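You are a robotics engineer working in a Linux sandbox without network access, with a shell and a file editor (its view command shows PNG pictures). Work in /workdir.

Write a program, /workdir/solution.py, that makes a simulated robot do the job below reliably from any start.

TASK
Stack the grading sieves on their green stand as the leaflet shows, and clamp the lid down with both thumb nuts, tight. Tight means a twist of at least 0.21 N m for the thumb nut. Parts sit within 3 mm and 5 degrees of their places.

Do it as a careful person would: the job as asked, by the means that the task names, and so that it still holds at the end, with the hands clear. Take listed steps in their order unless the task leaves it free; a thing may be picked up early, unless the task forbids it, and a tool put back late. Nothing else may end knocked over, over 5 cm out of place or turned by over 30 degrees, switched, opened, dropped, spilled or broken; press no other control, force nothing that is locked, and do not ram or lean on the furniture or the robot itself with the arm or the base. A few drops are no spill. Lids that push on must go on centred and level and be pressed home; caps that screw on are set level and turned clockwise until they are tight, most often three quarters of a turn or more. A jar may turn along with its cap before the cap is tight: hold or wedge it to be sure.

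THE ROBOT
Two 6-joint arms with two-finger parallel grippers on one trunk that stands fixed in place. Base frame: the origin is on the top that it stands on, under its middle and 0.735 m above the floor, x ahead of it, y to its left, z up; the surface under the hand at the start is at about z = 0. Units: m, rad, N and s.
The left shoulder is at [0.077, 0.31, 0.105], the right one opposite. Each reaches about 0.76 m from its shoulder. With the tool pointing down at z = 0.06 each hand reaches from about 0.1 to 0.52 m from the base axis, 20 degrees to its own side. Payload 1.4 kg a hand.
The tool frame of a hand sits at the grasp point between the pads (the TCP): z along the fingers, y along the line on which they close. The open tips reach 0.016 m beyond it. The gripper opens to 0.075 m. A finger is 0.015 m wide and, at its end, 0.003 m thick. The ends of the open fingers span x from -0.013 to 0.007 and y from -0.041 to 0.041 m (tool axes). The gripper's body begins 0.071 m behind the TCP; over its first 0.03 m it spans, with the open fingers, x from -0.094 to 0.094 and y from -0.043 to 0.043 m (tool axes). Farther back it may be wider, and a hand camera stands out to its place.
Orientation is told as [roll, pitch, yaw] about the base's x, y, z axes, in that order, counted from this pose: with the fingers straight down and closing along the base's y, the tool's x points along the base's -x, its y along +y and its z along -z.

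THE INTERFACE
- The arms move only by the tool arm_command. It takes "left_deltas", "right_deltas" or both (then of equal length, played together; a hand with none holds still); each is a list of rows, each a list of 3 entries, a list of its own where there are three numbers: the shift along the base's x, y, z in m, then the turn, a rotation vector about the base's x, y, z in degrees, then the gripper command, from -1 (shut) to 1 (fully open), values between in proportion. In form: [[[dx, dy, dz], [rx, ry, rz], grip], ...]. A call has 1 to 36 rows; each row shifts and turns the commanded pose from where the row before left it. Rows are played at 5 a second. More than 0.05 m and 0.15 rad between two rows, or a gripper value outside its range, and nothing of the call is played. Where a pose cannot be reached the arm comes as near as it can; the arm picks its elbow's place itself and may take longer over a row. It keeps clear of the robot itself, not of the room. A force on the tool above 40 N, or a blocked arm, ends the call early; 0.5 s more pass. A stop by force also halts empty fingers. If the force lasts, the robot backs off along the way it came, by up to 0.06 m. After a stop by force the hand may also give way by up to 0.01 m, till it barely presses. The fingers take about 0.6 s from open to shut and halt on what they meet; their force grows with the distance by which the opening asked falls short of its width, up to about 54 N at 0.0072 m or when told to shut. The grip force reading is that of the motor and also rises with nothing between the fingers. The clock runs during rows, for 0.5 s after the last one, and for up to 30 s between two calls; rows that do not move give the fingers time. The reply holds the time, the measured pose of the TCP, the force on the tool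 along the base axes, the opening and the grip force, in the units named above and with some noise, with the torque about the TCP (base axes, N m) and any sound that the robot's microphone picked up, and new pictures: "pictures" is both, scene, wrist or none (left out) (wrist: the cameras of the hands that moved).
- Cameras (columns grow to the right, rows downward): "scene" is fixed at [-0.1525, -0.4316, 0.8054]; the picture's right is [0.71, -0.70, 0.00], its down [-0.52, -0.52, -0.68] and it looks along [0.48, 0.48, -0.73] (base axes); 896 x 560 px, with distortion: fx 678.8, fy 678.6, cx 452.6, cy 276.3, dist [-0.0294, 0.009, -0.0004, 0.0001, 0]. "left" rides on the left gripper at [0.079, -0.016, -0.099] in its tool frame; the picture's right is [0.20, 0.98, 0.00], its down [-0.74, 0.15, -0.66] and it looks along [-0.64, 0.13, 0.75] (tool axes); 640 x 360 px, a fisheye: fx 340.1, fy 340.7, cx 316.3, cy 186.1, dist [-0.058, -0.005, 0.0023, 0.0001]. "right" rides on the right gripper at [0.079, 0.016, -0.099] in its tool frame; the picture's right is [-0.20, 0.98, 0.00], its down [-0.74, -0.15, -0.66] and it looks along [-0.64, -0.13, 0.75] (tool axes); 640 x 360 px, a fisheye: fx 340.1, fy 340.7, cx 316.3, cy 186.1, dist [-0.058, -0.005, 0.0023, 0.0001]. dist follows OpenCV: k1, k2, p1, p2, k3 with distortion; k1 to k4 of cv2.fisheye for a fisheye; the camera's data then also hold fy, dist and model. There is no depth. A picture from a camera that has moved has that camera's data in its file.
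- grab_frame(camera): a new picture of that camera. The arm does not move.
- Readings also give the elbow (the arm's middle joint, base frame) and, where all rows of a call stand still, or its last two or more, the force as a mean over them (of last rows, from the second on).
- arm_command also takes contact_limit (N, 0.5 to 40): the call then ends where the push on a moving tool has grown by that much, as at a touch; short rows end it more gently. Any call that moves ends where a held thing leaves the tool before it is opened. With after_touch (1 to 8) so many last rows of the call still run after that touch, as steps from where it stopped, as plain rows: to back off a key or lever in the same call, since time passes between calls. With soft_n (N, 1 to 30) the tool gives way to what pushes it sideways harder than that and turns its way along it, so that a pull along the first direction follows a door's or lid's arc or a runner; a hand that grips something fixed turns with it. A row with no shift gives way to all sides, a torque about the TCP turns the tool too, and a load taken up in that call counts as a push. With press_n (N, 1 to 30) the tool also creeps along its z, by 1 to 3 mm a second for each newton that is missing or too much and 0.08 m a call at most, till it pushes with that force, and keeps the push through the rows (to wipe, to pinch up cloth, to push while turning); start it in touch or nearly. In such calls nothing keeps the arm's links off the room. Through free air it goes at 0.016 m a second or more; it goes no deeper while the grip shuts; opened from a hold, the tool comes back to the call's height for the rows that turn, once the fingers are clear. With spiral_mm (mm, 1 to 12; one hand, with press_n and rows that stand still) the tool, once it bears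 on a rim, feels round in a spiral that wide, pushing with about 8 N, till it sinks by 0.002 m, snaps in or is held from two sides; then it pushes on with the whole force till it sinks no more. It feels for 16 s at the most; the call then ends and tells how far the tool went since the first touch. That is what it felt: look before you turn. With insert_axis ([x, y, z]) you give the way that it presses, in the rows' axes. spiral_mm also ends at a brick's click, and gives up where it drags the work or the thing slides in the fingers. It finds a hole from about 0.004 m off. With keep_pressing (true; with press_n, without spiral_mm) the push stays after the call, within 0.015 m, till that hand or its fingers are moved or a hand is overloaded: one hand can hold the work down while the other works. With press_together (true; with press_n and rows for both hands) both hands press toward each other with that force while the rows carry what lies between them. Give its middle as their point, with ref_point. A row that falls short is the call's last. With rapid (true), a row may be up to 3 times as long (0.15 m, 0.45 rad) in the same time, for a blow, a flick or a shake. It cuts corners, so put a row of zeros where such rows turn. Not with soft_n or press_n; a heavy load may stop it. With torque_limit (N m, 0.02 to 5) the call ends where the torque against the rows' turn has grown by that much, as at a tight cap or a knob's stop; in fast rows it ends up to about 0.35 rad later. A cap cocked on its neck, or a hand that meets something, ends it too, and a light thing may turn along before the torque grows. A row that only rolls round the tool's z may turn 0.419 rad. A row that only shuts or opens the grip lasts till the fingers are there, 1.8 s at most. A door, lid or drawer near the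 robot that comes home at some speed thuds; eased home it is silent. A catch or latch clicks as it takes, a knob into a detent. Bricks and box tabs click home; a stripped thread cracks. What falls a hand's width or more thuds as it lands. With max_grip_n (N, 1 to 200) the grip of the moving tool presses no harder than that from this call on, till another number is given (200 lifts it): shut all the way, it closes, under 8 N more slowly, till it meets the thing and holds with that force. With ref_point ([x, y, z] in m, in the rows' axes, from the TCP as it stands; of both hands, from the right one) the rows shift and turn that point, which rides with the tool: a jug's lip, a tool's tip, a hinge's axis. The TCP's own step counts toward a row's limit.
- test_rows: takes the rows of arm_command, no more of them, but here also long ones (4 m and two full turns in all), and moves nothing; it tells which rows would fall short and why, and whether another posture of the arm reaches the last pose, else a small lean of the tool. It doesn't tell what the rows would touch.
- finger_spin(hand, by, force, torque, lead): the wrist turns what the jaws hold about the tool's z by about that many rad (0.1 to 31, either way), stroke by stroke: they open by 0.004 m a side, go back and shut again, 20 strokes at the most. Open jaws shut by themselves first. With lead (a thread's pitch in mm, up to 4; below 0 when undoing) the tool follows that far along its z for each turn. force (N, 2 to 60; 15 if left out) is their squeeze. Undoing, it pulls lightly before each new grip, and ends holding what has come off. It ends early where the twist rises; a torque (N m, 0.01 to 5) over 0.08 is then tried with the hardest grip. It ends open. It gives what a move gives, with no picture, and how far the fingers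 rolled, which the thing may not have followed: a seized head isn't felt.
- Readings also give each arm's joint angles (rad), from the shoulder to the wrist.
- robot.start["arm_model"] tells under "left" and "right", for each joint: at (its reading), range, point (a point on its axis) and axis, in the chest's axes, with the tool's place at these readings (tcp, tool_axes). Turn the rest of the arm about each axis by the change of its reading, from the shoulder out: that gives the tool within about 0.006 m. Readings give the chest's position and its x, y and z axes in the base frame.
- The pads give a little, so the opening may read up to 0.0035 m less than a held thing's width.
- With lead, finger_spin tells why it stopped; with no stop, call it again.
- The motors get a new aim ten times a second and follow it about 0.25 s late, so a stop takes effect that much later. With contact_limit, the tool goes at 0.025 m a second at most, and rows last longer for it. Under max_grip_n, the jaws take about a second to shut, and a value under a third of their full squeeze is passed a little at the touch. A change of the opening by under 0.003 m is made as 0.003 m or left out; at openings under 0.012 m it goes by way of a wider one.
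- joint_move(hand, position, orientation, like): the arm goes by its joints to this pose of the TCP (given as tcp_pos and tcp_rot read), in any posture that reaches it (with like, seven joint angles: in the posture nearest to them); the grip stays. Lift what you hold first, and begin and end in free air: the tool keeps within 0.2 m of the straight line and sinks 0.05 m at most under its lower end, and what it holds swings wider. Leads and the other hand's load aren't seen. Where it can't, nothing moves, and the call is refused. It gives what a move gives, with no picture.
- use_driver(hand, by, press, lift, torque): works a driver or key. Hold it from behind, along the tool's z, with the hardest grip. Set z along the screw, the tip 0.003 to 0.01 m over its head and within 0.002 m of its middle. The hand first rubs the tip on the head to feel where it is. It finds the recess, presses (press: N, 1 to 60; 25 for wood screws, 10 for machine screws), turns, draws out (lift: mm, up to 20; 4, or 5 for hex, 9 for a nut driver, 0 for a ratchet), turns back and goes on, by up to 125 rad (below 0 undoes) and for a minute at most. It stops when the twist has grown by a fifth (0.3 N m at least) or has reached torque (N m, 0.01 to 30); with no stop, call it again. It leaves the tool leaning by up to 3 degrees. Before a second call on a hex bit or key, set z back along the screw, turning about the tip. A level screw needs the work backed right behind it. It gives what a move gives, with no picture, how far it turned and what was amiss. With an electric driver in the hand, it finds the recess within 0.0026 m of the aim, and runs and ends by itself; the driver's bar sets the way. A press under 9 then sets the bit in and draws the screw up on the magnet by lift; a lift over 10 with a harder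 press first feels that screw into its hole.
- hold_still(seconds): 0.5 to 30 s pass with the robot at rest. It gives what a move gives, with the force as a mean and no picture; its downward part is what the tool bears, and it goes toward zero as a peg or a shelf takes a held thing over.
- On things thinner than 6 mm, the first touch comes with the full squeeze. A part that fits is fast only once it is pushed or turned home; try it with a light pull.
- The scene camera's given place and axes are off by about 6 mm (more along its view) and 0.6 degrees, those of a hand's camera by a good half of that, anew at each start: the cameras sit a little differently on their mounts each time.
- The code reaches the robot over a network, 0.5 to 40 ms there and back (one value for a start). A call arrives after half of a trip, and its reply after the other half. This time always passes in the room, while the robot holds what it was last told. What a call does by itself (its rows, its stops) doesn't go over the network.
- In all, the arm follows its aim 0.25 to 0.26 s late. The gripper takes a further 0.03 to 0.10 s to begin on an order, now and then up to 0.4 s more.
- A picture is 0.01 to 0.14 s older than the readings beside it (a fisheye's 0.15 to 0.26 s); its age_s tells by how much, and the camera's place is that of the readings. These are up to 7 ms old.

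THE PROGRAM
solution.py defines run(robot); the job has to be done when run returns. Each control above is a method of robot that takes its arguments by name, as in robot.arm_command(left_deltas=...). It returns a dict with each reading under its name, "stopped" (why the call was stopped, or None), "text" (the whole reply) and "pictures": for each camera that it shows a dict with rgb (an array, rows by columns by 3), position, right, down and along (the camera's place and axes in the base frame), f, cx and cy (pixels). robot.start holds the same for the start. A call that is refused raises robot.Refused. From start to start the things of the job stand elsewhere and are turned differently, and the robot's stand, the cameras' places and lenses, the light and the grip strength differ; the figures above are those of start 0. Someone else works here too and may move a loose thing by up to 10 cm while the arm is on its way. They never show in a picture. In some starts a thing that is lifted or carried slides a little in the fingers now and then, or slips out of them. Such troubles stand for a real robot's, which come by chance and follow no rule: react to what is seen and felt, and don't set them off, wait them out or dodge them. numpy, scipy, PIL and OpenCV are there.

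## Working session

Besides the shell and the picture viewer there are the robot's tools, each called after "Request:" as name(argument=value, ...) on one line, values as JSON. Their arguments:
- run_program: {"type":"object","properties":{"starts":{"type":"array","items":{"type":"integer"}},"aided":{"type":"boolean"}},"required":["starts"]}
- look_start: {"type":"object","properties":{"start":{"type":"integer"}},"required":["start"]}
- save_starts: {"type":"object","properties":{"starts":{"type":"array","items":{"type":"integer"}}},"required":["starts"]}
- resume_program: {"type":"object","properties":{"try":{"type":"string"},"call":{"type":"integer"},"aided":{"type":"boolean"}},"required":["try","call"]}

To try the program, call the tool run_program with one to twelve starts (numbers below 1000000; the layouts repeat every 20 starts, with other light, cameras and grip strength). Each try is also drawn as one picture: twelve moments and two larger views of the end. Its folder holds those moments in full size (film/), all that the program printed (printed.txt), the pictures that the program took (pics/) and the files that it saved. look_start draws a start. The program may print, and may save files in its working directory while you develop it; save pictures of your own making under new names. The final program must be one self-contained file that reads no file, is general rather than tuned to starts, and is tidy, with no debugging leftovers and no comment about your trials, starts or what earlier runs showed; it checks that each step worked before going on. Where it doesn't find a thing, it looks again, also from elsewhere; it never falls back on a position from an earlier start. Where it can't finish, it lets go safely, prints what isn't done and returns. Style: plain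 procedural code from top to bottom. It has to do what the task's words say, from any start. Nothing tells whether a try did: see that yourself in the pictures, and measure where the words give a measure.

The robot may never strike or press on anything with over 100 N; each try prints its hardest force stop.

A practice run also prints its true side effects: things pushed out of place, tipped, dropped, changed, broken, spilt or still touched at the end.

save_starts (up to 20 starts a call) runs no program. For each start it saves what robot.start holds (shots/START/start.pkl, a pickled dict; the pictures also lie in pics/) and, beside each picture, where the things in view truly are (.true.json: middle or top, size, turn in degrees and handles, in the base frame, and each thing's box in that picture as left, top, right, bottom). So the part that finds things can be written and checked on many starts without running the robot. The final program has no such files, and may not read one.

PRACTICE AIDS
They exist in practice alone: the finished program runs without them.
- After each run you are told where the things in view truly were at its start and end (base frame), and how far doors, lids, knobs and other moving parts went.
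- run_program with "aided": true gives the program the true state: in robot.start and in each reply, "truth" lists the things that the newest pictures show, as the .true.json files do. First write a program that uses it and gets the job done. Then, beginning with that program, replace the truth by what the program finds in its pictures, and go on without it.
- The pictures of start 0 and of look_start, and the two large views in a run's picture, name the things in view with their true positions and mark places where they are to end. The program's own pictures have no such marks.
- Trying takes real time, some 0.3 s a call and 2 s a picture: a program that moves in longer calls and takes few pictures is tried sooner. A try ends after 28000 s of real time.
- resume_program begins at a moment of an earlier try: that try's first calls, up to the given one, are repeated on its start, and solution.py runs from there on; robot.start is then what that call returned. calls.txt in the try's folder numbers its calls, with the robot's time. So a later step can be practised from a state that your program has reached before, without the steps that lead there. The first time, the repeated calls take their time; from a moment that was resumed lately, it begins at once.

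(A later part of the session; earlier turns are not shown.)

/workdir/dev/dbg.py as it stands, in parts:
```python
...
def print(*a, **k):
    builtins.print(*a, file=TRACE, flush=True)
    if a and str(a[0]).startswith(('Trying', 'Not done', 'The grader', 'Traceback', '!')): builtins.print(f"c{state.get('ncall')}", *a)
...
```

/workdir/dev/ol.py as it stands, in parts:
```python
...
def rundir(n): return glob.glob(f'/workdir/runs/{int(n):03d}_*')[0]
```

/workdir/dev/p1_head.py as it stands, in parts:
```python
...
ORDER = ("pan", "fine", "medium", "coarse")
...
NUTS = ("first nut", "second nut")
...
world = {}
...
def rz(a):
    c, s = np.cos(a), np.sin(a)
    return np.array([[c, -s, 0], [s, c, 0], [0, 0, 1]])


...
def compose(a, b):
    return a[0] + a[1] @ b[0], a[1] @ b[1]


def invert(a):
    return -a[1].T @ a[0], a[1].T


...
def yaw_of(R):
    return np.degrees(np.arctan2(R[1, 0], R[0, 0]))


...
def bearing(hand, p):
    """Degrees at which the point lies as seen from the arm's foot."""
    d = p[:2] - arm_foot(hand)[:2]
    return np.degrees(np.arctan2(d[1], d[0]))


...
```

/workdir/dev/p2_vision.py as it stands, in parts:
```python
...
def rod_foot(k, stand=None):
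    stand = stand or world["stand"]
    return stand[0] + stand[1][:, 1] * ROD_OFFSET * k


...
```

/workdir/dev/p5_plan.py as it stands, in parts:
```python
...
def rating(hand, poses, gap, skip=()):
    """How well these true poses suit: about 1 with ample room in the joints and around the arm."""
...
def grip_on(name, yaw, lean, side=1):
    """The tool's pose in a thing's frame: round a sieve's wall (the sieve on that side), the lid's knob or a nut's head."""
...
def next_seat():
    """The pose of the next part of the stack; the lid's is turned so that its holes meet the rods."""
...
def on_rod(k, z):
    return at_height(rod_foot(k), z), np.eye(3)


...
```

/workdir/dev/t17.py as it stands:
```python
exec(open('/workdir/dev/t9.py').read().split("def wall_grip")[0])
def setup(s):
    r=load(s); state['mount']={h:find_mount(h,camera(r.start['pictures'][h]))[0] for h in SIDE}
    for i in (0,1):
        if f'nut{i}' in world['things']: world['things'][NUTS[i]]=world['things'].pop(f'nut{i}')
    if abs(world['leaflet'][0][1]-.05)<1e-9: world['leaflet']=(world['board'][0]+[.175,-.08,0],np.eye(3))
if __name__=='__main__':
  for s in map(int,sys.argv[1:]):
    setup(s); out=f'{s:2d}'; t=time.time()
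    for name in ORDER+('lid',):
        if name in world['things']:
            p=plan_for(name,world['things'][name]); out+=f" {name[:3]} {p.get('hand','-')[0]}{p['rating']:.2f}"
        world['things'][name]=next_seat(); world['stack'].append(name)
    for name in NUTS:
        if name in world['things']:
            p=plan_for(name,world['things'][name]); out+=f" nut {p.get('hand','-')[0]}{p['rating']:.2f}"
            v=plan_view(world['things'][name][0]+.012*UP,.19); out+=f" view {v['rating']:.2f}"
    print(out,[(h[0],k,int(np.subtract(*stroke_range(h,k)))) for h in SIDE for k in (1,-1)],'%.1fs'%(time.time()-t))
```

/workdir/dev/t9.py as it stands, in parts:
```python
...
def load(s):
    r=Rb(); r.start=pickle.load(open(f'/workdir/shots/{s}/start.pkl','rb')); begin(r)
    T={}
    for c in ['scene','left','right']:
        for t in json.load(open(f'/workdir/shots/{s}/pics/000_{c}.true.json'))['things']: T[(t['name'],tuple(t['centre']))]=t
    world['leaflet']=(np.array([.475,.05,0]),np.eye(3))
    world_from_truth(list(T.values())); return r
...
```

```bash
cd /workdir/runs/019_start0; ls | head -30 | tr '\n' ' '; grep -v "^   look" trace.txt | cut -c1-210 | head -150
```

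```text
calls.txt end.pkl film film.png log.pkl look000.jpg look001.jpg look002.jpg look003.jpg look004.jpg look005.jpg look006.jpg look007.jpg look008.jpg look009.jpg look010.jpg look011.jpg look012.jpg look013.jpg look014.jpg look015.jpg look016.jpg look017.jpg look018.jpg look019.jpg look020.jpg look021.jpg look022.jpg look023.jpg look024.jpg    sieve pan 0.70 114 [282.7 -78.    9. ]<yaw 0 tilt 0>
   sieve coarse 0.67 144 [281.5 262.4   9. ]<yaw 0 tilt 0>
   sieve fine 0.28 146 [370.   71.5  26.2]<yaw 0 tilt 0>
   sieve fine 0.58 138 [302.  421.3   9. ]<yaw 0 tilt 0>
   lid lid 0.33 157 [394.6  93.2  26.2]<yaw 80 tilt 0>
>> find c4 t9.7 pan
>> find c4 t9.7 fine
>> find c4 t9.7 medium
   lid lid 0.75 182 [ 442.9 -111.8    9. ]<yaw 102 tilt 0>
>> look_at c4 t9.7
>> look_at c7 t21.1
>> look_at c10 t34.0
>> look_at c12 t40.5
   sieve medium 0.64 156 [ 339.7 -289.3    9. ]<yaw 0 tilt 0>
>> find c14 t45.5 coarse
>> find c14 t45.5 lid
>> stack c14 t45.5 pan
>> find c14 t45.5 pan
   plan pan {rating: 1.04, hand: left, grip: [-45.3  18.8  36.8]<yaw -110 tilt 150>, axes: <yaw -80 tilt 150>}
>> pick c14 t45.5 pan
>> insert c34 t82.0 left
     hover c52 p [343.2  89.7  74.8] lag [-4.7  2.7 -6.2] [ 1.1  1.4 -0.2] F [0.7, -0.3, -1.6] T [0.01, 0.05, -0.01] open 0.0032 54.1
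     sink c56 p [344.4  87.7  69.5] lag [-3.7  1.3  0.7] [ 0.6  0.8 -0.3] F [-0.4, -0.1, 1.5] T [0.07, -0.01, 0.02] open 0.0032 54.6
     feel_round c64 p [345.2  88.1  70. ] lag [-7.8  1.7  1.2] [0.5 1.4 0.1] F [-2.8, 0.5, 0.4] T [0.04, -0.13, 0.09] open 0.0032 54.5
     sink c67 p [344.6  88.   67.7] lag [-7.1  1.2  7.9] [0.3 1.4 0.1] F [-2.5, 1.4, 4.8] T [-0.01, -0.31, 0.15] open 0.0034 54.3
     hover c86 p [344.2  88.3  75.7] lag [-3.   2.3 -4.4] [0.9 1.3 0.2] F [1.7, 0.1, -2.0] T [-0.02, 0.05, 0.01] open 0.0032 54.0
     sink c92 p [343.2  89.   63.7] lag [-5.2  4.2  1.6] [0.8 1.2 0.3] F [-1.3, 0.9, 2.3] T [0.2, 0.06, 0.07] open 0.0032 53.8
     let_go c95 p [345.5  86.1  68. ] lag [-2.2  1.4 -0.4] [ 0.5  0.5 -0. ] F [-1.1, 0.2, -0.2] T [0.02, 0.05, 0.01] open 0.0202 0.0
>> stack c97 t154.9 fine
>> find c97 t154.9 fine
   plan fine {rating: 1.11, hand: left, grip: [  6.4 -48.6  36.8]<yaw 10 tilt 150>, axes: <yaw -90 tilt 150>}
>> pick c97 t154.9 fine
>> insert c111 t183.3 left
     hover c127 p [342.8  96.2 109.1] lag [-3.7  2.9 -2.4] [1.  1.3 0.3] F [-0.7, 0.6, -1.5] T [-0.01, 0.09, 0.01] open 0.0034 53.7
     sink c134 p [343.8  95.7  95.7] lag [-3.3  2.7  5.3] [0.7 1.1 0.4] F [0.4, 0.8, 4.4] T [0.19, 0.08, 0.02] open 0.0034 53.8
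     let_go c137 p [345.4  95.7  98.2] lag [-2.1  2.5 -0.6] [0.5 0.9 0.1] F [-0.4, 0.6, 0.3] T [0.03, 0.04, 0.01] open 0.0204 0.0
>> stack c139 t214.2 medium
>> find c139 t214.2 medium
   plan medium {rating: 1.00, hand: right, grip: [-38.8  30.   36.5]<yaw 50 tilt 142>, axes: <yaw 60 tilt 142>}
>> pick c139 t214.2 medium
>> insert c156 t252.9 right
     hover c174 p [351.3 115.2 139.5] lag [-2.2 -3.2 -8.5] [-1.1  1.2  0.1] F [1.3, 1.0, -0.8] T [0.0, 0.08, -0.01] open 0.0032 53.8
     sink c179 p [351.1 114.4 131.9] lag [-2.1 -2.5 -1. ] [-0.6  0.7  0. ] F [3.1, 1.9, 1.6] T [-0.15, 0.08, -0.01] open 0.0032 53.5
     let_go c182 p [350.3 114.5 133.8] lag [-2.5 -2.7 -6.3] [-0.6  0.8  0.1] F [-0.4, -1.0, -0.6] T [-0.02, 0.02, 0.0] open 0.0202 0.1
>> stack c184 t284.0 coarse
>> find c184 t284.0 coarse
   plan coarse {rating: 1.15, hand: left, grip: [  6.4 -48.6  36.8]<yaw 10 tilt 150>, axes: <yaw -50 tilt 150>}
>> pick c184 t284.0 coarse
>> insert c200 t316.5 left
     hover c218 p [354.2  63.4 176.9] lag [-0.6  0.3 -4.3] [ 0.5  1.  -0. ] F [0.1, -1.0, -0.9] T [-0.04, 0.02, -0.01] open 0.0031 53.9
     sink c224 p [353.6  63.7 164.9] lag [-2.1  0.7  1.9] [ 0.4  0.9 -0.1] F [1.8, -1.1, 2.2] T [0.12, 0.14, -0.02] open 0.0031 54.2
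     let_go c227 p [354.2  62.8 168.4] lag [-1.4  0.3 -1. ] [ 0.3  0.5 -0.1] F [0.0, -0.3, 0.0] T [-0.04, 0.0, 0.03] open 0.0202 0.1
>> stack c230 t349.8 lid
>> find c230 t349.8 lid
   plan lid {rating: 1.04, hand: left, grip: [ 1.1  1.3 34.4]<yaw -130 tilt 150>, axes: <yaw -40 tilt 150>}
>> pick c230 t349.8 lid
>> insert c247 t379.7 left
     hover c264 p [390.8  92.5 221. ] lag [-1.8  1.1 -8.7] [1.  1.9 0. ] F [0.7, 0.7, -2.6] T [-0.04, -0.03, -0.03] open 0.0248 54.1
     sink c274 p [391.1  93.4 198.7] lag [-3.   1.1 -0.3] [ 0.4  0.9 -0. ] F [1.2, -0.4, 0.8] T [0.1, 0.16, -0.02] open 0.0248 53.9
     let_go c277 p [392.6  91.7 204.8] lag [-1.3  0.1 -3.1] [ 0.3  0.7 -0.1] F [-0.1, 0.2, -1.2] T [-0.01, 0.03, 0.01] open 0.0449 0.0
>> start_nut c280 t416.4 first nut
>> find c280 t416.4 first nut
   nut (0.52, 3) 0.86 32 [388.1 243.    9.6]<yaw -0 tilt 3>
   nut (0.51, 0) 0.00 0 [453.2 113.3   9. ]<yaw 0 tilt 0>
   nut (0.49, 2) 0.80 33 [486.1 381.2   9.8]<yaw 0 tilt 2>
>> study_nut c280 t416.4 first nut
>> look_at c280 t416.4
   nut (0.56, 3) 0.90 73 [388.7 246.5  10. ]<yaw 0 tilt 3>
   plan first nut {rating: 0.98, hand: left, grip: [-0.6  3.2 21.8]<yaw -80 tilt 147>, axes: <yaw 5 tilt 147>, rod: -1, last: -89.73}
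>> pick c282 t424.4 first nut
>> insert c298 t451.1 left
     hover c316 p [390.4  22.6 218.4] lag [-0.3  0.8 -4.8] [ 0.4  0.8 -0.1] F [-2.1, 1.3, -1.9] T [-0.02, -0.04, 0.01] open 0.0286 53.4
     sink c322 p [390.9  23.  208.8] lag [0.5 0.9 3.9] [ 0.2 -0.4 -0.6] F [1.5, -2.3, 3.9] T [0.37, 0.1, 0.0] open 0.0286 53.8
     let_go c326 p [393.8  26.6 209.7] lag [ 0.7  0.5 -4.1] [ 0.8  0.  -0.3] F [0.3, 0.6, -0.3] T [0.04, -0.03, -0.01] open 0.0465 0.0
>> run_down c327 t485.8 -1
   run first nut 185.89 [0.06, 0.05, 0.08]
   run first nut 184.91 [0.1, 0.09, 0.07]
   run first nut 184.00 [0.11, 0.08, 0.1]
   run first nut 182.92 [0.06, 0.08, 0.08]
   run first nut 181.92 [0.06, 0.09, 0.07]
   run first nut 180.96 [0.05, 0.1, 0.06]
   run first nut 179.99 [0.06, 0.07, 0.06]
>> start_nut c474 t750.3 second nut
>> find c474 t750.3 second nut
>> study_nut c474 t750.3 second nut
>> look_at c474 t750.3
   nut (0.5, 4) 0.88 74 [488.1 384.5   8.7]<yaw -0 tilt 4>
   plan second nut {rating: 1.09, hand: left, grip: [-1.1 -3.  21.8]<yaw 70 tilt 147>, axes: <yaw 23 tilt 147>, rod: 1, last: -72.35}
>> pick c477 t760.2 second nut
>> insert c489 t782.5 left
     hover c507 p [390.5 162.2 218.2] lag [-2.1  0.2 -2.3] [ 0.1  0.8 -0.2] F [0.7, -0.4, 0.2] T [0.03, 0.01, -0.01] open 0.0285 54.2
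     sink c510 p [390.5 162.1 216.2] lag [-0.9  0.3  4.9] [-0.3 -0.2 -0.2] F [1.1, -0.5, 2.5] T [-0.01, 0.1, -0.04] open 0.0285 54.1
     feel_round c518 p [395.6 159.5 215.6] lag [-0.9 -2.3  4.5] [-0.2 -0.6 -0.4] F [-1.9, -0.3, 1.8] T [0.03, 0.06, -0.02] open 0.0285 54.0
     sink c520 p [395.  160.1 215.9] lag [ 3.7 -3.8 11.1] [-1.2 -2.2 -0.4] F [0.4, -2.5, 5.4] T [0.03, 0.05, 0.0] open 0.0285 53.6
     hover c536 p [390.6 162.3 219.6] lag [-0.9 -0.1 -2.7] [-0.1  1.1  0.2] F [0.0, 0.0, -1.7] T [-0.03, -0.04, 0.0] open 0.0285 53.7
     sink c540 p [390.2 162.2 216.2] lag [-1.3 -0.4  6. ] [-0.7 -0.1 -0.1] F [0.9, -0.1, 3.0] T [0.0, 0.11, -0.02] open 0.0285 53.4
     feel_round c548 p [394.4 161.7 216. ] lag [-2.2 -0.9  5.9] [-0.2 -0.5 -0.1] F [-2.0, -1.6, 3.8] T [0.07, 0.1, 0.05] open 0.0285 53.5
     sink c550 p [393.6 161.4 216. ] lag [ 0.7 -1.5 12. ] [-0.9 -1.5 -0.1] F [-0.4, -1.0, 4.6] T [0.04, 0.14, -0.03] open 0.0285 54.2
     hover c564 p [389.6 162.  219.5] lag [-0.7 -0.9 -2.6] [ 0.1  0.9 -0.1] F [-0.4, -0.4, -0.9] T [0.01, -0.02, 0.04] open 0.0285 53.8
     sink c570 p [389.4 161.3 209.5] lag [-2.3 -1.7  5.3] [-0.3  0.3 -0.6] F [1.7, -2.2, 4.2] T [0.24, 0.3, 0.0] open 0.0285 54.0
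     let_go c574 p [391.3 164.5 210.6] lag [-0.2 -1.2 -0.4] [-0.2  0.1 -0.1] F [-0.7, 0.0, -1.2] T [-0.02, -0.01, 0.0] open 0.0463 0.1
>> run_down c575 t887.0 1
   run second nut 186.30 [0.08, 0.1, 0.08]
   run second nut 185.15 [0.09, 0.13, 0.07]
   run second nut 184.23 [0.08, 0.1, 0.11]
   run second nut 183.15 [0.09, 0.07, 0.09]
   run second nut 182.16 [0.07, 0.05, 0.1]
   run second nut 181.07 [0.05, 0.04, 0.03]
   run second nut 179.94 [0.03, 0.06, 0.14]
>> tighten c716 t1152.5 1
   idle [-0.02, 0.02, 0.0, 0.04, 0.02, 0.05, 0.02, 0.05, 0.04, 0.03, 0.03, -0.02, 0.01, 0.04, 0.06, 0.06, 0.02, 0.02, 0.03, 0.04]
   tighten second nut [0.   0.05 0.04 0.04 0.14 0.11 0.15 0.19 0.31 0.25 0.32 0.42 0.45]
>> tighten c772 t1222.8 -1
   idle [0.01, 0.03, 0.03, 0.05, 0.03, 0.01, -0.01, 0.03, 0.02, 0.02, 0.03, -0.03, 0.04, 0.01, 0.02, 0.06, 0.03, 0.01, 0.04]
   tighten first nut [0.   0.03 0.09 0.1  0.11 0.16 0.17 0.15 0.19 0.18 0.16 0.2  0.18 0.07 0.24 0.24 0.2  0.43 0.19 0.2 ]
   tighten first nut [0.   0.18 0.2  0.23 0.26 0.28 0.38 0.41]
>> tighten c855 t1325.8 1
   idle [0.03, 0.03, 0.04, 0.04, 0.01, 0.03, 0.01, 0.04, 0.0, 0.03, 0.03, 0.0, 0.02, 0.0, 0.0, 0.01, 0.03, 0.03, 0.03, 0.04]
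   tighten second nut [0.   0.48 0.46]
>> tighten c900 t1382.8 -1
   idle [0.03, -0.02, 0.05, 0.05, 0.02, 0.02, -0.04, 0.01, 0.04, 0.0, 0.02, -0.02, 0.03, 0.04, 0.01, 0.02, 0.02, 0.0, 0.0]
   tighten first nut [0.   0.29 0.46 0.49]
The grader is stacked and both nuts are tight.
! calls 950 looks 118 real 2102 s
```

View /workdir/runs/019_start0/film.png

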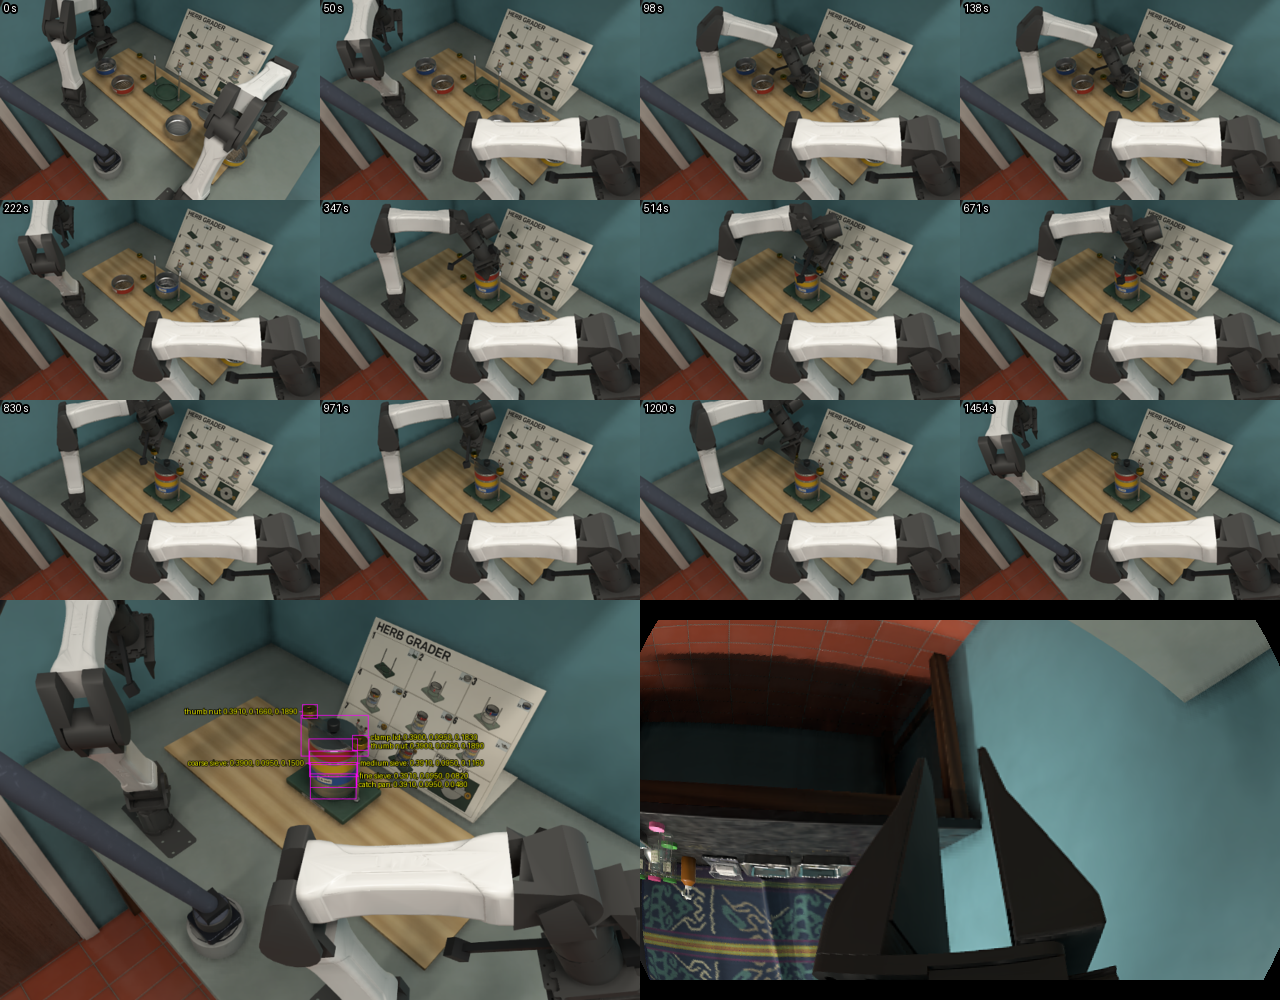

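```bash
cd /workdir/runs; ls -ld --time-style=full-iso 017_start1 017_start10 018_start0 019_start0 ../solution.py | cut -c30-; cd 019_start0; ls -l --time-style=full-iso look000.jpg look050.jpg look117.jpg film.png | cut -c25-; head -12 calls.txt | cut -c1-150; awk '{print $3}' calls.txt | sort | uniq -c | sort -rn | head; grep "look" trace.txt | sed -n '5,16p;66,84p' | cut -c1-260
```

```text
0 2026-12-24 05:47:31.802773959 +0000 ../solution.py
6 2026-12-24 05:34:09.162749142 +0000 017_start1
6 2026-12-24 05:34:10.174749174 +0000 017_start10
6 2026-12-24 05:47:18.822773558 +0000 018_start0
6 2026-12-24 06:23:36.006840874 +0000 019_start0
 1374774 1970-01-01 00:00:00.000000000 +0000 film.png
   84005 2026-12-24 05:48:03.529932465 +0000 look000.jpg
   78470 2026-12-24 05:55:07.768896362 +0000 look050.jpg
   80410 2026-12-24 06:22:13.379016776 +0000 look117.jpg
1 2.0 s arm_command
2 4.6 s arm_command
3 6.6 s arm_command
4 9.7 s arm_command
5 13.7 s grab_frame
6 19.1 s arm_command
7 20.1 s hold_still
8 21.1 s hold_still
9 21.1 s grab_frame
10 26.0 s arm_command
11 33.0 s arm_command
12 34.0 s hold_still
   1070 s
>> look_at c10 t34.0
   look2 c12 r ok d [-3.8  0.8 -1.6] [-0.4 -0.2  0.1] sd [0.5 0.4 0.7] board:69/0.94 plate:75/0.77 seat:36/1.00 rods:40/0.97 tips:6/1.00
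>> look_at c12 t40.5
   look3 c14 r ok d [ 1.5 -0.5  3.1] [ 1.1 -0.9  0.1] sd [0.4 0.5 0.8] board:141/0.94 plate:78/0.92 seat:32/0.94 rods:40/0.95 tips:9/1.00
   look4 c18 l ok d [ 9.1  1.2 -6.4] [0.1 1.5 0. ] sd [0.7 2.  0.8] board:53/0.96 pan:94/0.89 | pan [283.7 -77.    8.8] tilt 0.6
   look5 c21 l ok d [ 0.4  0.3 -1. ] [0.1 0.  0. ] sd [0.5 1.3 0.6] board:52/0.92 pan:105/0.90 | pan [283.6 -77.    9. ] tilt 0.3
   look6 c30 l ok d [-0.2 -0.  -0.4] [ 0.1  0.1 -0. ] sd [0.5 1.3 0.7] board:30/0.93 pan:88/0.88 | pan [280.  -74.1  59.8] tilt 2.0
   look7 c32 l ok d [ 0.1 -2.4 -0.8] [-0.2 -0.2 -0.3] sd [0.3 0.3 0.5] board:67/0.90 plate:51/0.82 seat:23/0.96 rods:35/0.89 pan:88/0.89 | pan [282.7  93.6  56. ] tilt 1.1
   look8 c34 l ok d [-0.6 -1.3  3.9] [-0.5 -0.4  0.2] sd [0.2 0.1 0.2] board:57/0.98 plate:45/0.91 seat:20/1.00 rods:39/1.00 pan:88/0.89 | pan [387.2  94.4  60.7] tilt 0.6
   look9 c41 l ok d [-0.1  0.5 -0.1] [-0.1 -0.   0.1] sd [0.2 0.1 0.2] board:58/0.95 plate:49/0.94 seat:20/0.85 rods:32/1.00 pan:83/0.92 | pan [393.6  93.7  39.2] tilt 0.5
   look10 c47 l ok d [-0.1  0.1  0.5] [ 0.  0. -0.] sd [0.2 0.1 0.2] board:58/0.95 plate:48/0.92 seat:20/0.90 rods:32/0.97 pan:83/0.93 | pan [393.9  92.3  39.6] tilt 0.3
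   look11 c68 l ok d [-0.4  0.1  0.9] [-0. -0. -0.] sd [0.2 0.1 0.2] board:58/0.95 plate:53/0.92 seat:20/0.65 rods:28/0.96 pan:83/0.98 | pan [393.7  92.3  32.7] tilt 1.5
   look60 c327 l ok d [-0.3 -2.  -1.1] [ 0.4  0.  -0.2] sd [0.1 0.3 0.2] board:60/0.97 tips:6/0.83 lid:108/0.88 first nut:80/0.74 | first nut [393.7  23.6 187.6] tilt 0.0
   look61 c335 l ok d [ 0.1 -0.3  0.3] [-0.   0.   0.1] sd [0.1 0.3 0.2] board:59/0.97 tips:6/0.67 lid:108/0.89 first nut:79/0.73 | first nut [393.6  23.7 187.6] tilt 0.0
   look62 c342 l ok d [ 0.1  0.2 -0.5] [ 0.2 -0.  -0. ] sd [0.2 0.1 0.1] board:59/0.98 rods:5/1.00 tips:6/0.67 lid:120/0.96 first nut:78/0.88 | first nut [393.   23.1 187.2] tilt 0.0
   look63 c349 l ok d [-0.2 -0.7 -0.4] [-0.1  0.1 -0.1] sd [0.2 0.1 0.1] board:54/0.93 rods:38/0.95 tips:21/0.86 coarse:16/0.94 lid:198/0.94 first nut:77/0.92 | first nut [393.9  22.9 186.7] tilt 0.0
   look64 c353 l ok d [0.7 1.4 0. ] [-0.1 -0.   0.1] sd [0.2 0.1 0.1] board:31/0.97 plate:3/0.67 rods:20/0.95 tips:22/0.55 fine:9/0.11 medium:42/0.79 coarse:50/0.92 lid:205/0.89 first nut:77/0.95 | first nut [393.4  23.1 186.9] tilt 0.0
   look65 c369 l ok d [ 0.1 -0.   0. ] [ 0. -0.  0.] sd [0.2 0.1 0.1] board:31/0.97 plate:4/1.00 rods:20/0.95 tips:20/0.55 fine:9/0.11 medium:42/0.81 coarse:50/0.92 lid:207/0.91 first nut:77/0.90 | first nut [393.5  23.2 185.9] tilt 0.0
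   look66 c385 l ok d [0.1 0.1 0.2] [0. 0. 0.] sd [0.2 0.1 0.1] board:31/0.97 plate:4/0.75 rods:20/0.95 tips:20/0.45 fine:9/0.11 medium:42/0.74 coarse:50/0.92 lid:202/0.89 first nut:80/0.91 | first nut [393.3  23.2 184.9] tilt 0.0
   look67 c404 l ok d [0.1 0.1 0. ] [-0. -0.  0.] sd [0.2 0.1 0.1] board:32/0.97 plate:5/0.80 rods:20/0.95 tips:18/0.56 fine:10/0.10 medium:43/0.74 coarse:51/0.90 lid:198/0.87 first nut:80/0.89 | first nut [393.4  23.2 184. ] tilt 0.0
   look68 c421 l ok d [-0.  -0.2 -0.3] [ 0. -0. -0.] sd [0.2 0.1 0.1] board:31/0.97 plate:4/0.75 rods:19/1.00 tips:18/0.56 pan:1/1.00 fine:9/0.11 medium:44/0.77 coarse:51/0.90 lid:195/0.89 first nut:80/0.91 | first nut [393.5  23.2 182.9] tilt 0.0
   look69 c439 l ok d [-0.1  0.3  0.2] [ 0. -0.  0.] sd [0.2 0.1 0.1] board:32/0.91 plate:6/0.83 rods:19/1.00 tips:16/0.31 pan:1/1.00 fine:11/0.18 medium:44/0.75 coarse:50/0.92 lid:192/0.89 first nut:75/0.95 | first nut [393.3  23.2 181.9] tilt 0.0
   look70 c457 l ok d [ 0.   0.  -0.1] [0. 0. 0.] sd [0.2 0.1 0.1] board:32/0.91 plate:5/1.00 rods:20/1.00 tips:16/0.38 pan:1/1.00 fine:11/0.18 medium:44/0.77 coarse:51/0.90 lid:191/0.83 first nut:79/0.90 | first nut [393.4  23.3 181. ] tilt 0.0
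   look71 c473 l ok d [ 0.  -0.1  0.3] [-0.  0.  0.] sd [0.2 0.1 0.1] board:32/0.91 plate:7/0.86 rods:20/1.00 tips:16/0.56 pan:1/1.00 fine:11/0.18 medium:45/0.78 coarse:51/0.90 lid:185/0.86 first nut:77/0.92 | first nut [393.1  23.2 180. ] tilt 0.0
>> look_at c474 t750.3
   look72 c477 l ok d [ 1.6 -0.1  0.6] [-0.3 -0.2  0.3] sd [1.4 1.4 1.2] board:46/1.00
   look73 c480 l ok d [-2.3  0.3  1.4] [0.1 0.  0.3] sd [0.7 1.5 1. ] board:42/1.00 second nut:71/1.00 | second nut [488.6 384.    7.6] tilt 1.0
   look74 c482 l ok d [ 0.3  0.2 -0. ] [-0.   0.1 -0. ] sd [0.4 1.3 0.8] board:38/1.00 second nut:79/0.94 | second nut [489.  383.8   8.1] tilt 0.4
   look75 c487 l ok d [-0.3 -0.4 -0.4] [-0.1 -0.   0. ] sd [0.5 1.2 0.9] board:41/0.98 second nut:58/0.95 | second nut [486.  383.2  62.2] tilt 1.1
   look76 c489 l ok d [-2.1 -0.2  1.8] [-0.2 -0.2 -0. ] sd [0.3 0.1 0.2] board:53/0.98 rods:7/1.00 tips:12/0.83 lid:102/0.91 second nut:57/0.95 | second nut [390.2 163.3 219.6] tilt 0.6
   look77 c496 l ok d [-0.4  0.2 -0.7] [ 0.1  0.  -0.1] sd [0.2 0.1 0.2] board:55/0.98 rods:14/0.86 tips:13/0.69 lid:125/0.95 second nut:57/0.95 | second nut [391.8 163.5 198.1] tilt 0.2
```

```bash
cd /workdir/dev; cat > t18.py <<'EOF'
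exec(open('/workdir/dev/t17.py').read().split("if __name__")[0])
for s in (0,2,3,16):
    setup(s)
    for name in ORDER+('lid',): world['things'][name]=next_seat(); world['stack'].append(name)
    for k in (1,-1):
        for lean in (33,38):
            b=bearing('left',rod_foot(k))
            print(s,k,lean,round(b),' '.join('%.1f'%rating('left',[compose(on_rod(k,z),grip_on(NUTS[0],b+y,lean)) for z in (.187,)],.042,[k]+list(NUTS)) for y in range(-90,91,10)))
L=pickle.load(open(rundir(19)+'/log.pkl','rb'))
for i,e in enumerate(L):
    for n in NUTS:
        if e['free'] and n in e['free'] and e['snap'][0]['held']['left'] is None and e['poses'][n][0][2]>.1 and i%3==0:
            w=e['snap'][2]; k=np.sign(e['poses'][n][0][1]-w['stand'][0][1]); d=e['poses'][n][0]-rod_foot(k,w['stand']); R=rz(np.radians(yaw_of(-e['tool'][1])))
            print(i,k,round(yaw_of(-e['tool'][1])),np.round((d@R)[:2]*1e3,2),end=' | ')
print()
for i,e in enumerate(L):
    for n in NUTS:
        if e['free'] and n in e['free'] and e['snap'][0]['held']['left']:
            print(i,np.round(e['snap'][0]['held']['left'][1][0]*1e3,1),'->',np.round(compose(invert(e['tool']),e['poses'][n])[0]*1e3,1),np.round((e['poses'][n][0]-rod_foot(np.sign(e['poses'][n][0][1]-.09),e['snap'][2]['stand']))*1e3,1))
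EOF
python3 t18.py
```

```text
0 1 33 -22 -0.3 -0.2 -0.0 0.7 1.1 1.1 1.1 1.1 1.1 1.1 1.1 1.1 1.1 1.1 1.1 0.7 -0.0 -0.2 -0.3
0 1 38 -22 -0.4 -0.2 -0.0 0.9 1.1 1.1 1.2 1.2 1.2 1.2 1.2 1.2 1.1 1.1 1.1 0.9 -0.0 -0.2 -0.4
0 -1 33 -40 -1.8 -1.7 -1.7 -0.0 0.8 1.1 1.1 1.1 1.1 1.1 1.1 1.1 1.1 1.1 0.8 -0.0 -1.7 -1.7 -1.8
0 -1 38 -40 -1.8 -1.7 -0.2 0.4 1.1 1.1 1.1 1.2 1.2 1.2 1.2 1.2 1.1 1.1 1.1 0.4 -0.2 -1.7 -1.8
2 1 33 -33 -0.3 -0.1 -0.0 0.7 1.1 1.1 1.1 1.1 1.1 1.1 1.1 1.1 1.1 1.1 1.1 0.7 -0.0 -0.1 -0.3
2 1 38 -33 -0.3 -0.2 0.0 0.9 1.1 1.1 1.2 1.2 1.2 1.2 1.2 1.2 1.1 1.1 1.1 0.9 0.0 -0.2 -0.3
2 -1 33 -49 -1.8 -1.7 -0.3 -0.0 0.8 1.1 1.1 1.1 1.1 1.1 1.1 1.1 1.1 1.1 0.8 -0.0 -0.3 -1.7 -1.8
2 -1 38 -49 -1.8 -1.7 -0.2 0.4 1.1 1.1 1.1 1.2 1.2 1.2 1.2 1.2 1.1 1.1 1.1 0.4 -0.2 -1.7 -1.8
3 1 33 -7 -0.2 -0.1 -0.0 0.6 1.1 1.1 1.1 1.1 1.1 1.1 1.1 1.1 1.1 1.1 1.1 0.6 -0.0 -0.1 -0.2
3 1 38 -7 -0.3 -0.1 -0.0 0.8 1.1 1.1 1.1 1.1 1.1 1.2 1.1 1.1 1.1 1.1 1.1 0.8 -0.0 -0.1 -0.3
3 -1 33 -32 -0.3 -0.1 -0.0 0.7 1.1 1.1 1.1 1.1 1.1 1.1 1.1 1.1 1.1 1.1 1.1 0.7 -0.0 -0.1 -0.3
3 -1 38 -32 -0.3 -0.2 0.0 0.9 1.1 1.1 1.2 1.2 1.2 1.2 1.2 1.2 1.1 1.1 1.1 0.9 0.0 -0.2 -0.3
16 1 33 -14 -0.3 -0.2 -0.0 0.7 1.1 1.1 1.1 1.1 1.1 1.1 1.1 1.1 1.1 1.1 1.1 0.7 -0.0 -0.2 -0.3
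16 1 38 -14 -0.3 -0.2 0.0 0.9 1.1 1.1 1.2 1.2 1.2 1.2 1.2 1.2 1.1 1.1 1.1 0.9 0.0 -0.2 -0.3
16 -1 33 -34 -1.8 -0.3 -0.1 0.1 1.1 1.1 1.1 1.1 1.1 1.1 1.1 1.1 1.1 1.1 1.1 0.1 -0.1 -0.3 -1.8
16 -1 38 -34 -1.9 -0.3 -0.1 0.7 1.1 1.1 1.2 1.2 1.2 1.2 1.2 1.2 1.1 1.1 1.1 0.7 -0.1 -0.3 -1.9
60 -1.0 -89 [-0.52  0.47] | 63 -1.0 -26 [0.74 0.09] | 66 -1.0 5 [0.11 0.04] | 69 -1.0 5 [0.12 0.09] | 87 1.0 -72 [0.02 0.73] | 90 1.0 28 [-0.4  -0.49] | 93 1.0 28 [-0.49 -0.46] | 96 1.0 28 [-0.45 -0.44] | 99 1.0 -73 [-0.3   0.54] | 102 1.0 28 [-0.02 -0.49] | 105 -1.0 -54 [ 0.26 -0.55] | 108 1.0 -72 [0.36 1.29] | 111 1.0 -6 [ 0.45 -0.11] | 114 -1.0 -85 [0.12 0.37] | 117 -1.0 10 [0.34 0.08] | 
55 [ 9.  -0.2 19.3] -> [ 9.5  0.5 19.5] [-2.7 84.1 66.1]
56 [ 9.5  0.5 19.5] -> [ 9.4  0.8 19.9] [ -2.3   0.  215.4]
57 [ 9.4  0.8 19.9] -> [ 9.6  0.7 19.8] [ -1.3  -1.7 196.5]
58 [ 9.6  0.7 19.8] -> [ 9.3  0.7 20. ] [  0.4   0.6 199.5]
59 [ 9.3  0.7 20. ] -> [ 9.7  0.6 19.9] [  0.7   0.1 187. ]
75 [10.   0.2 20.1] -> [ 9.8  0.3 19.8] [ 93.5 219.9  62.2]
76 [ 9.8  0.3 19.8] -> [10.   0.2 19.7] [ -2.2  -0.1 219.6]
77 [10.   0.2 19.7] -> [ 9.9  0.2 19.7] [ -0.7   0.2 198.1]
78 [ 9.9  0.2 19.7] -> [ 9.6  0.3 20.1] [  0.4  -1.1 197. ]
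79 [ 9.6  0.3 20.1] -> [10.   0.3 19.6] [  5.7  -3.5 194.6]
80 [10.   0.3 19.6] -> [ 9.9  0.3 19.7] [ -0.    0.6 198.6]
81 [ 9.9  0.3 19.7] -> [10.   0.2 19.7] [  0.2   0.3 197.7]
82 [10.   0.2 19.7] -> [10.   0.2 19.7] [  4.3  -1.5 194.6]
83 [10.   0.2 19.7] -> [ 9.9  0.3 19.8] [ -0.2  -0.3 196.8]
84 [ 9.9  0.3 19.8] -> [ 9.7  0.4 20. ] [ -0.    0.  196.7]
85 [ 9.7  0.4 20. ] -> [10.2  0.3 19.5] [ -0.8  -1.  187.9]
```

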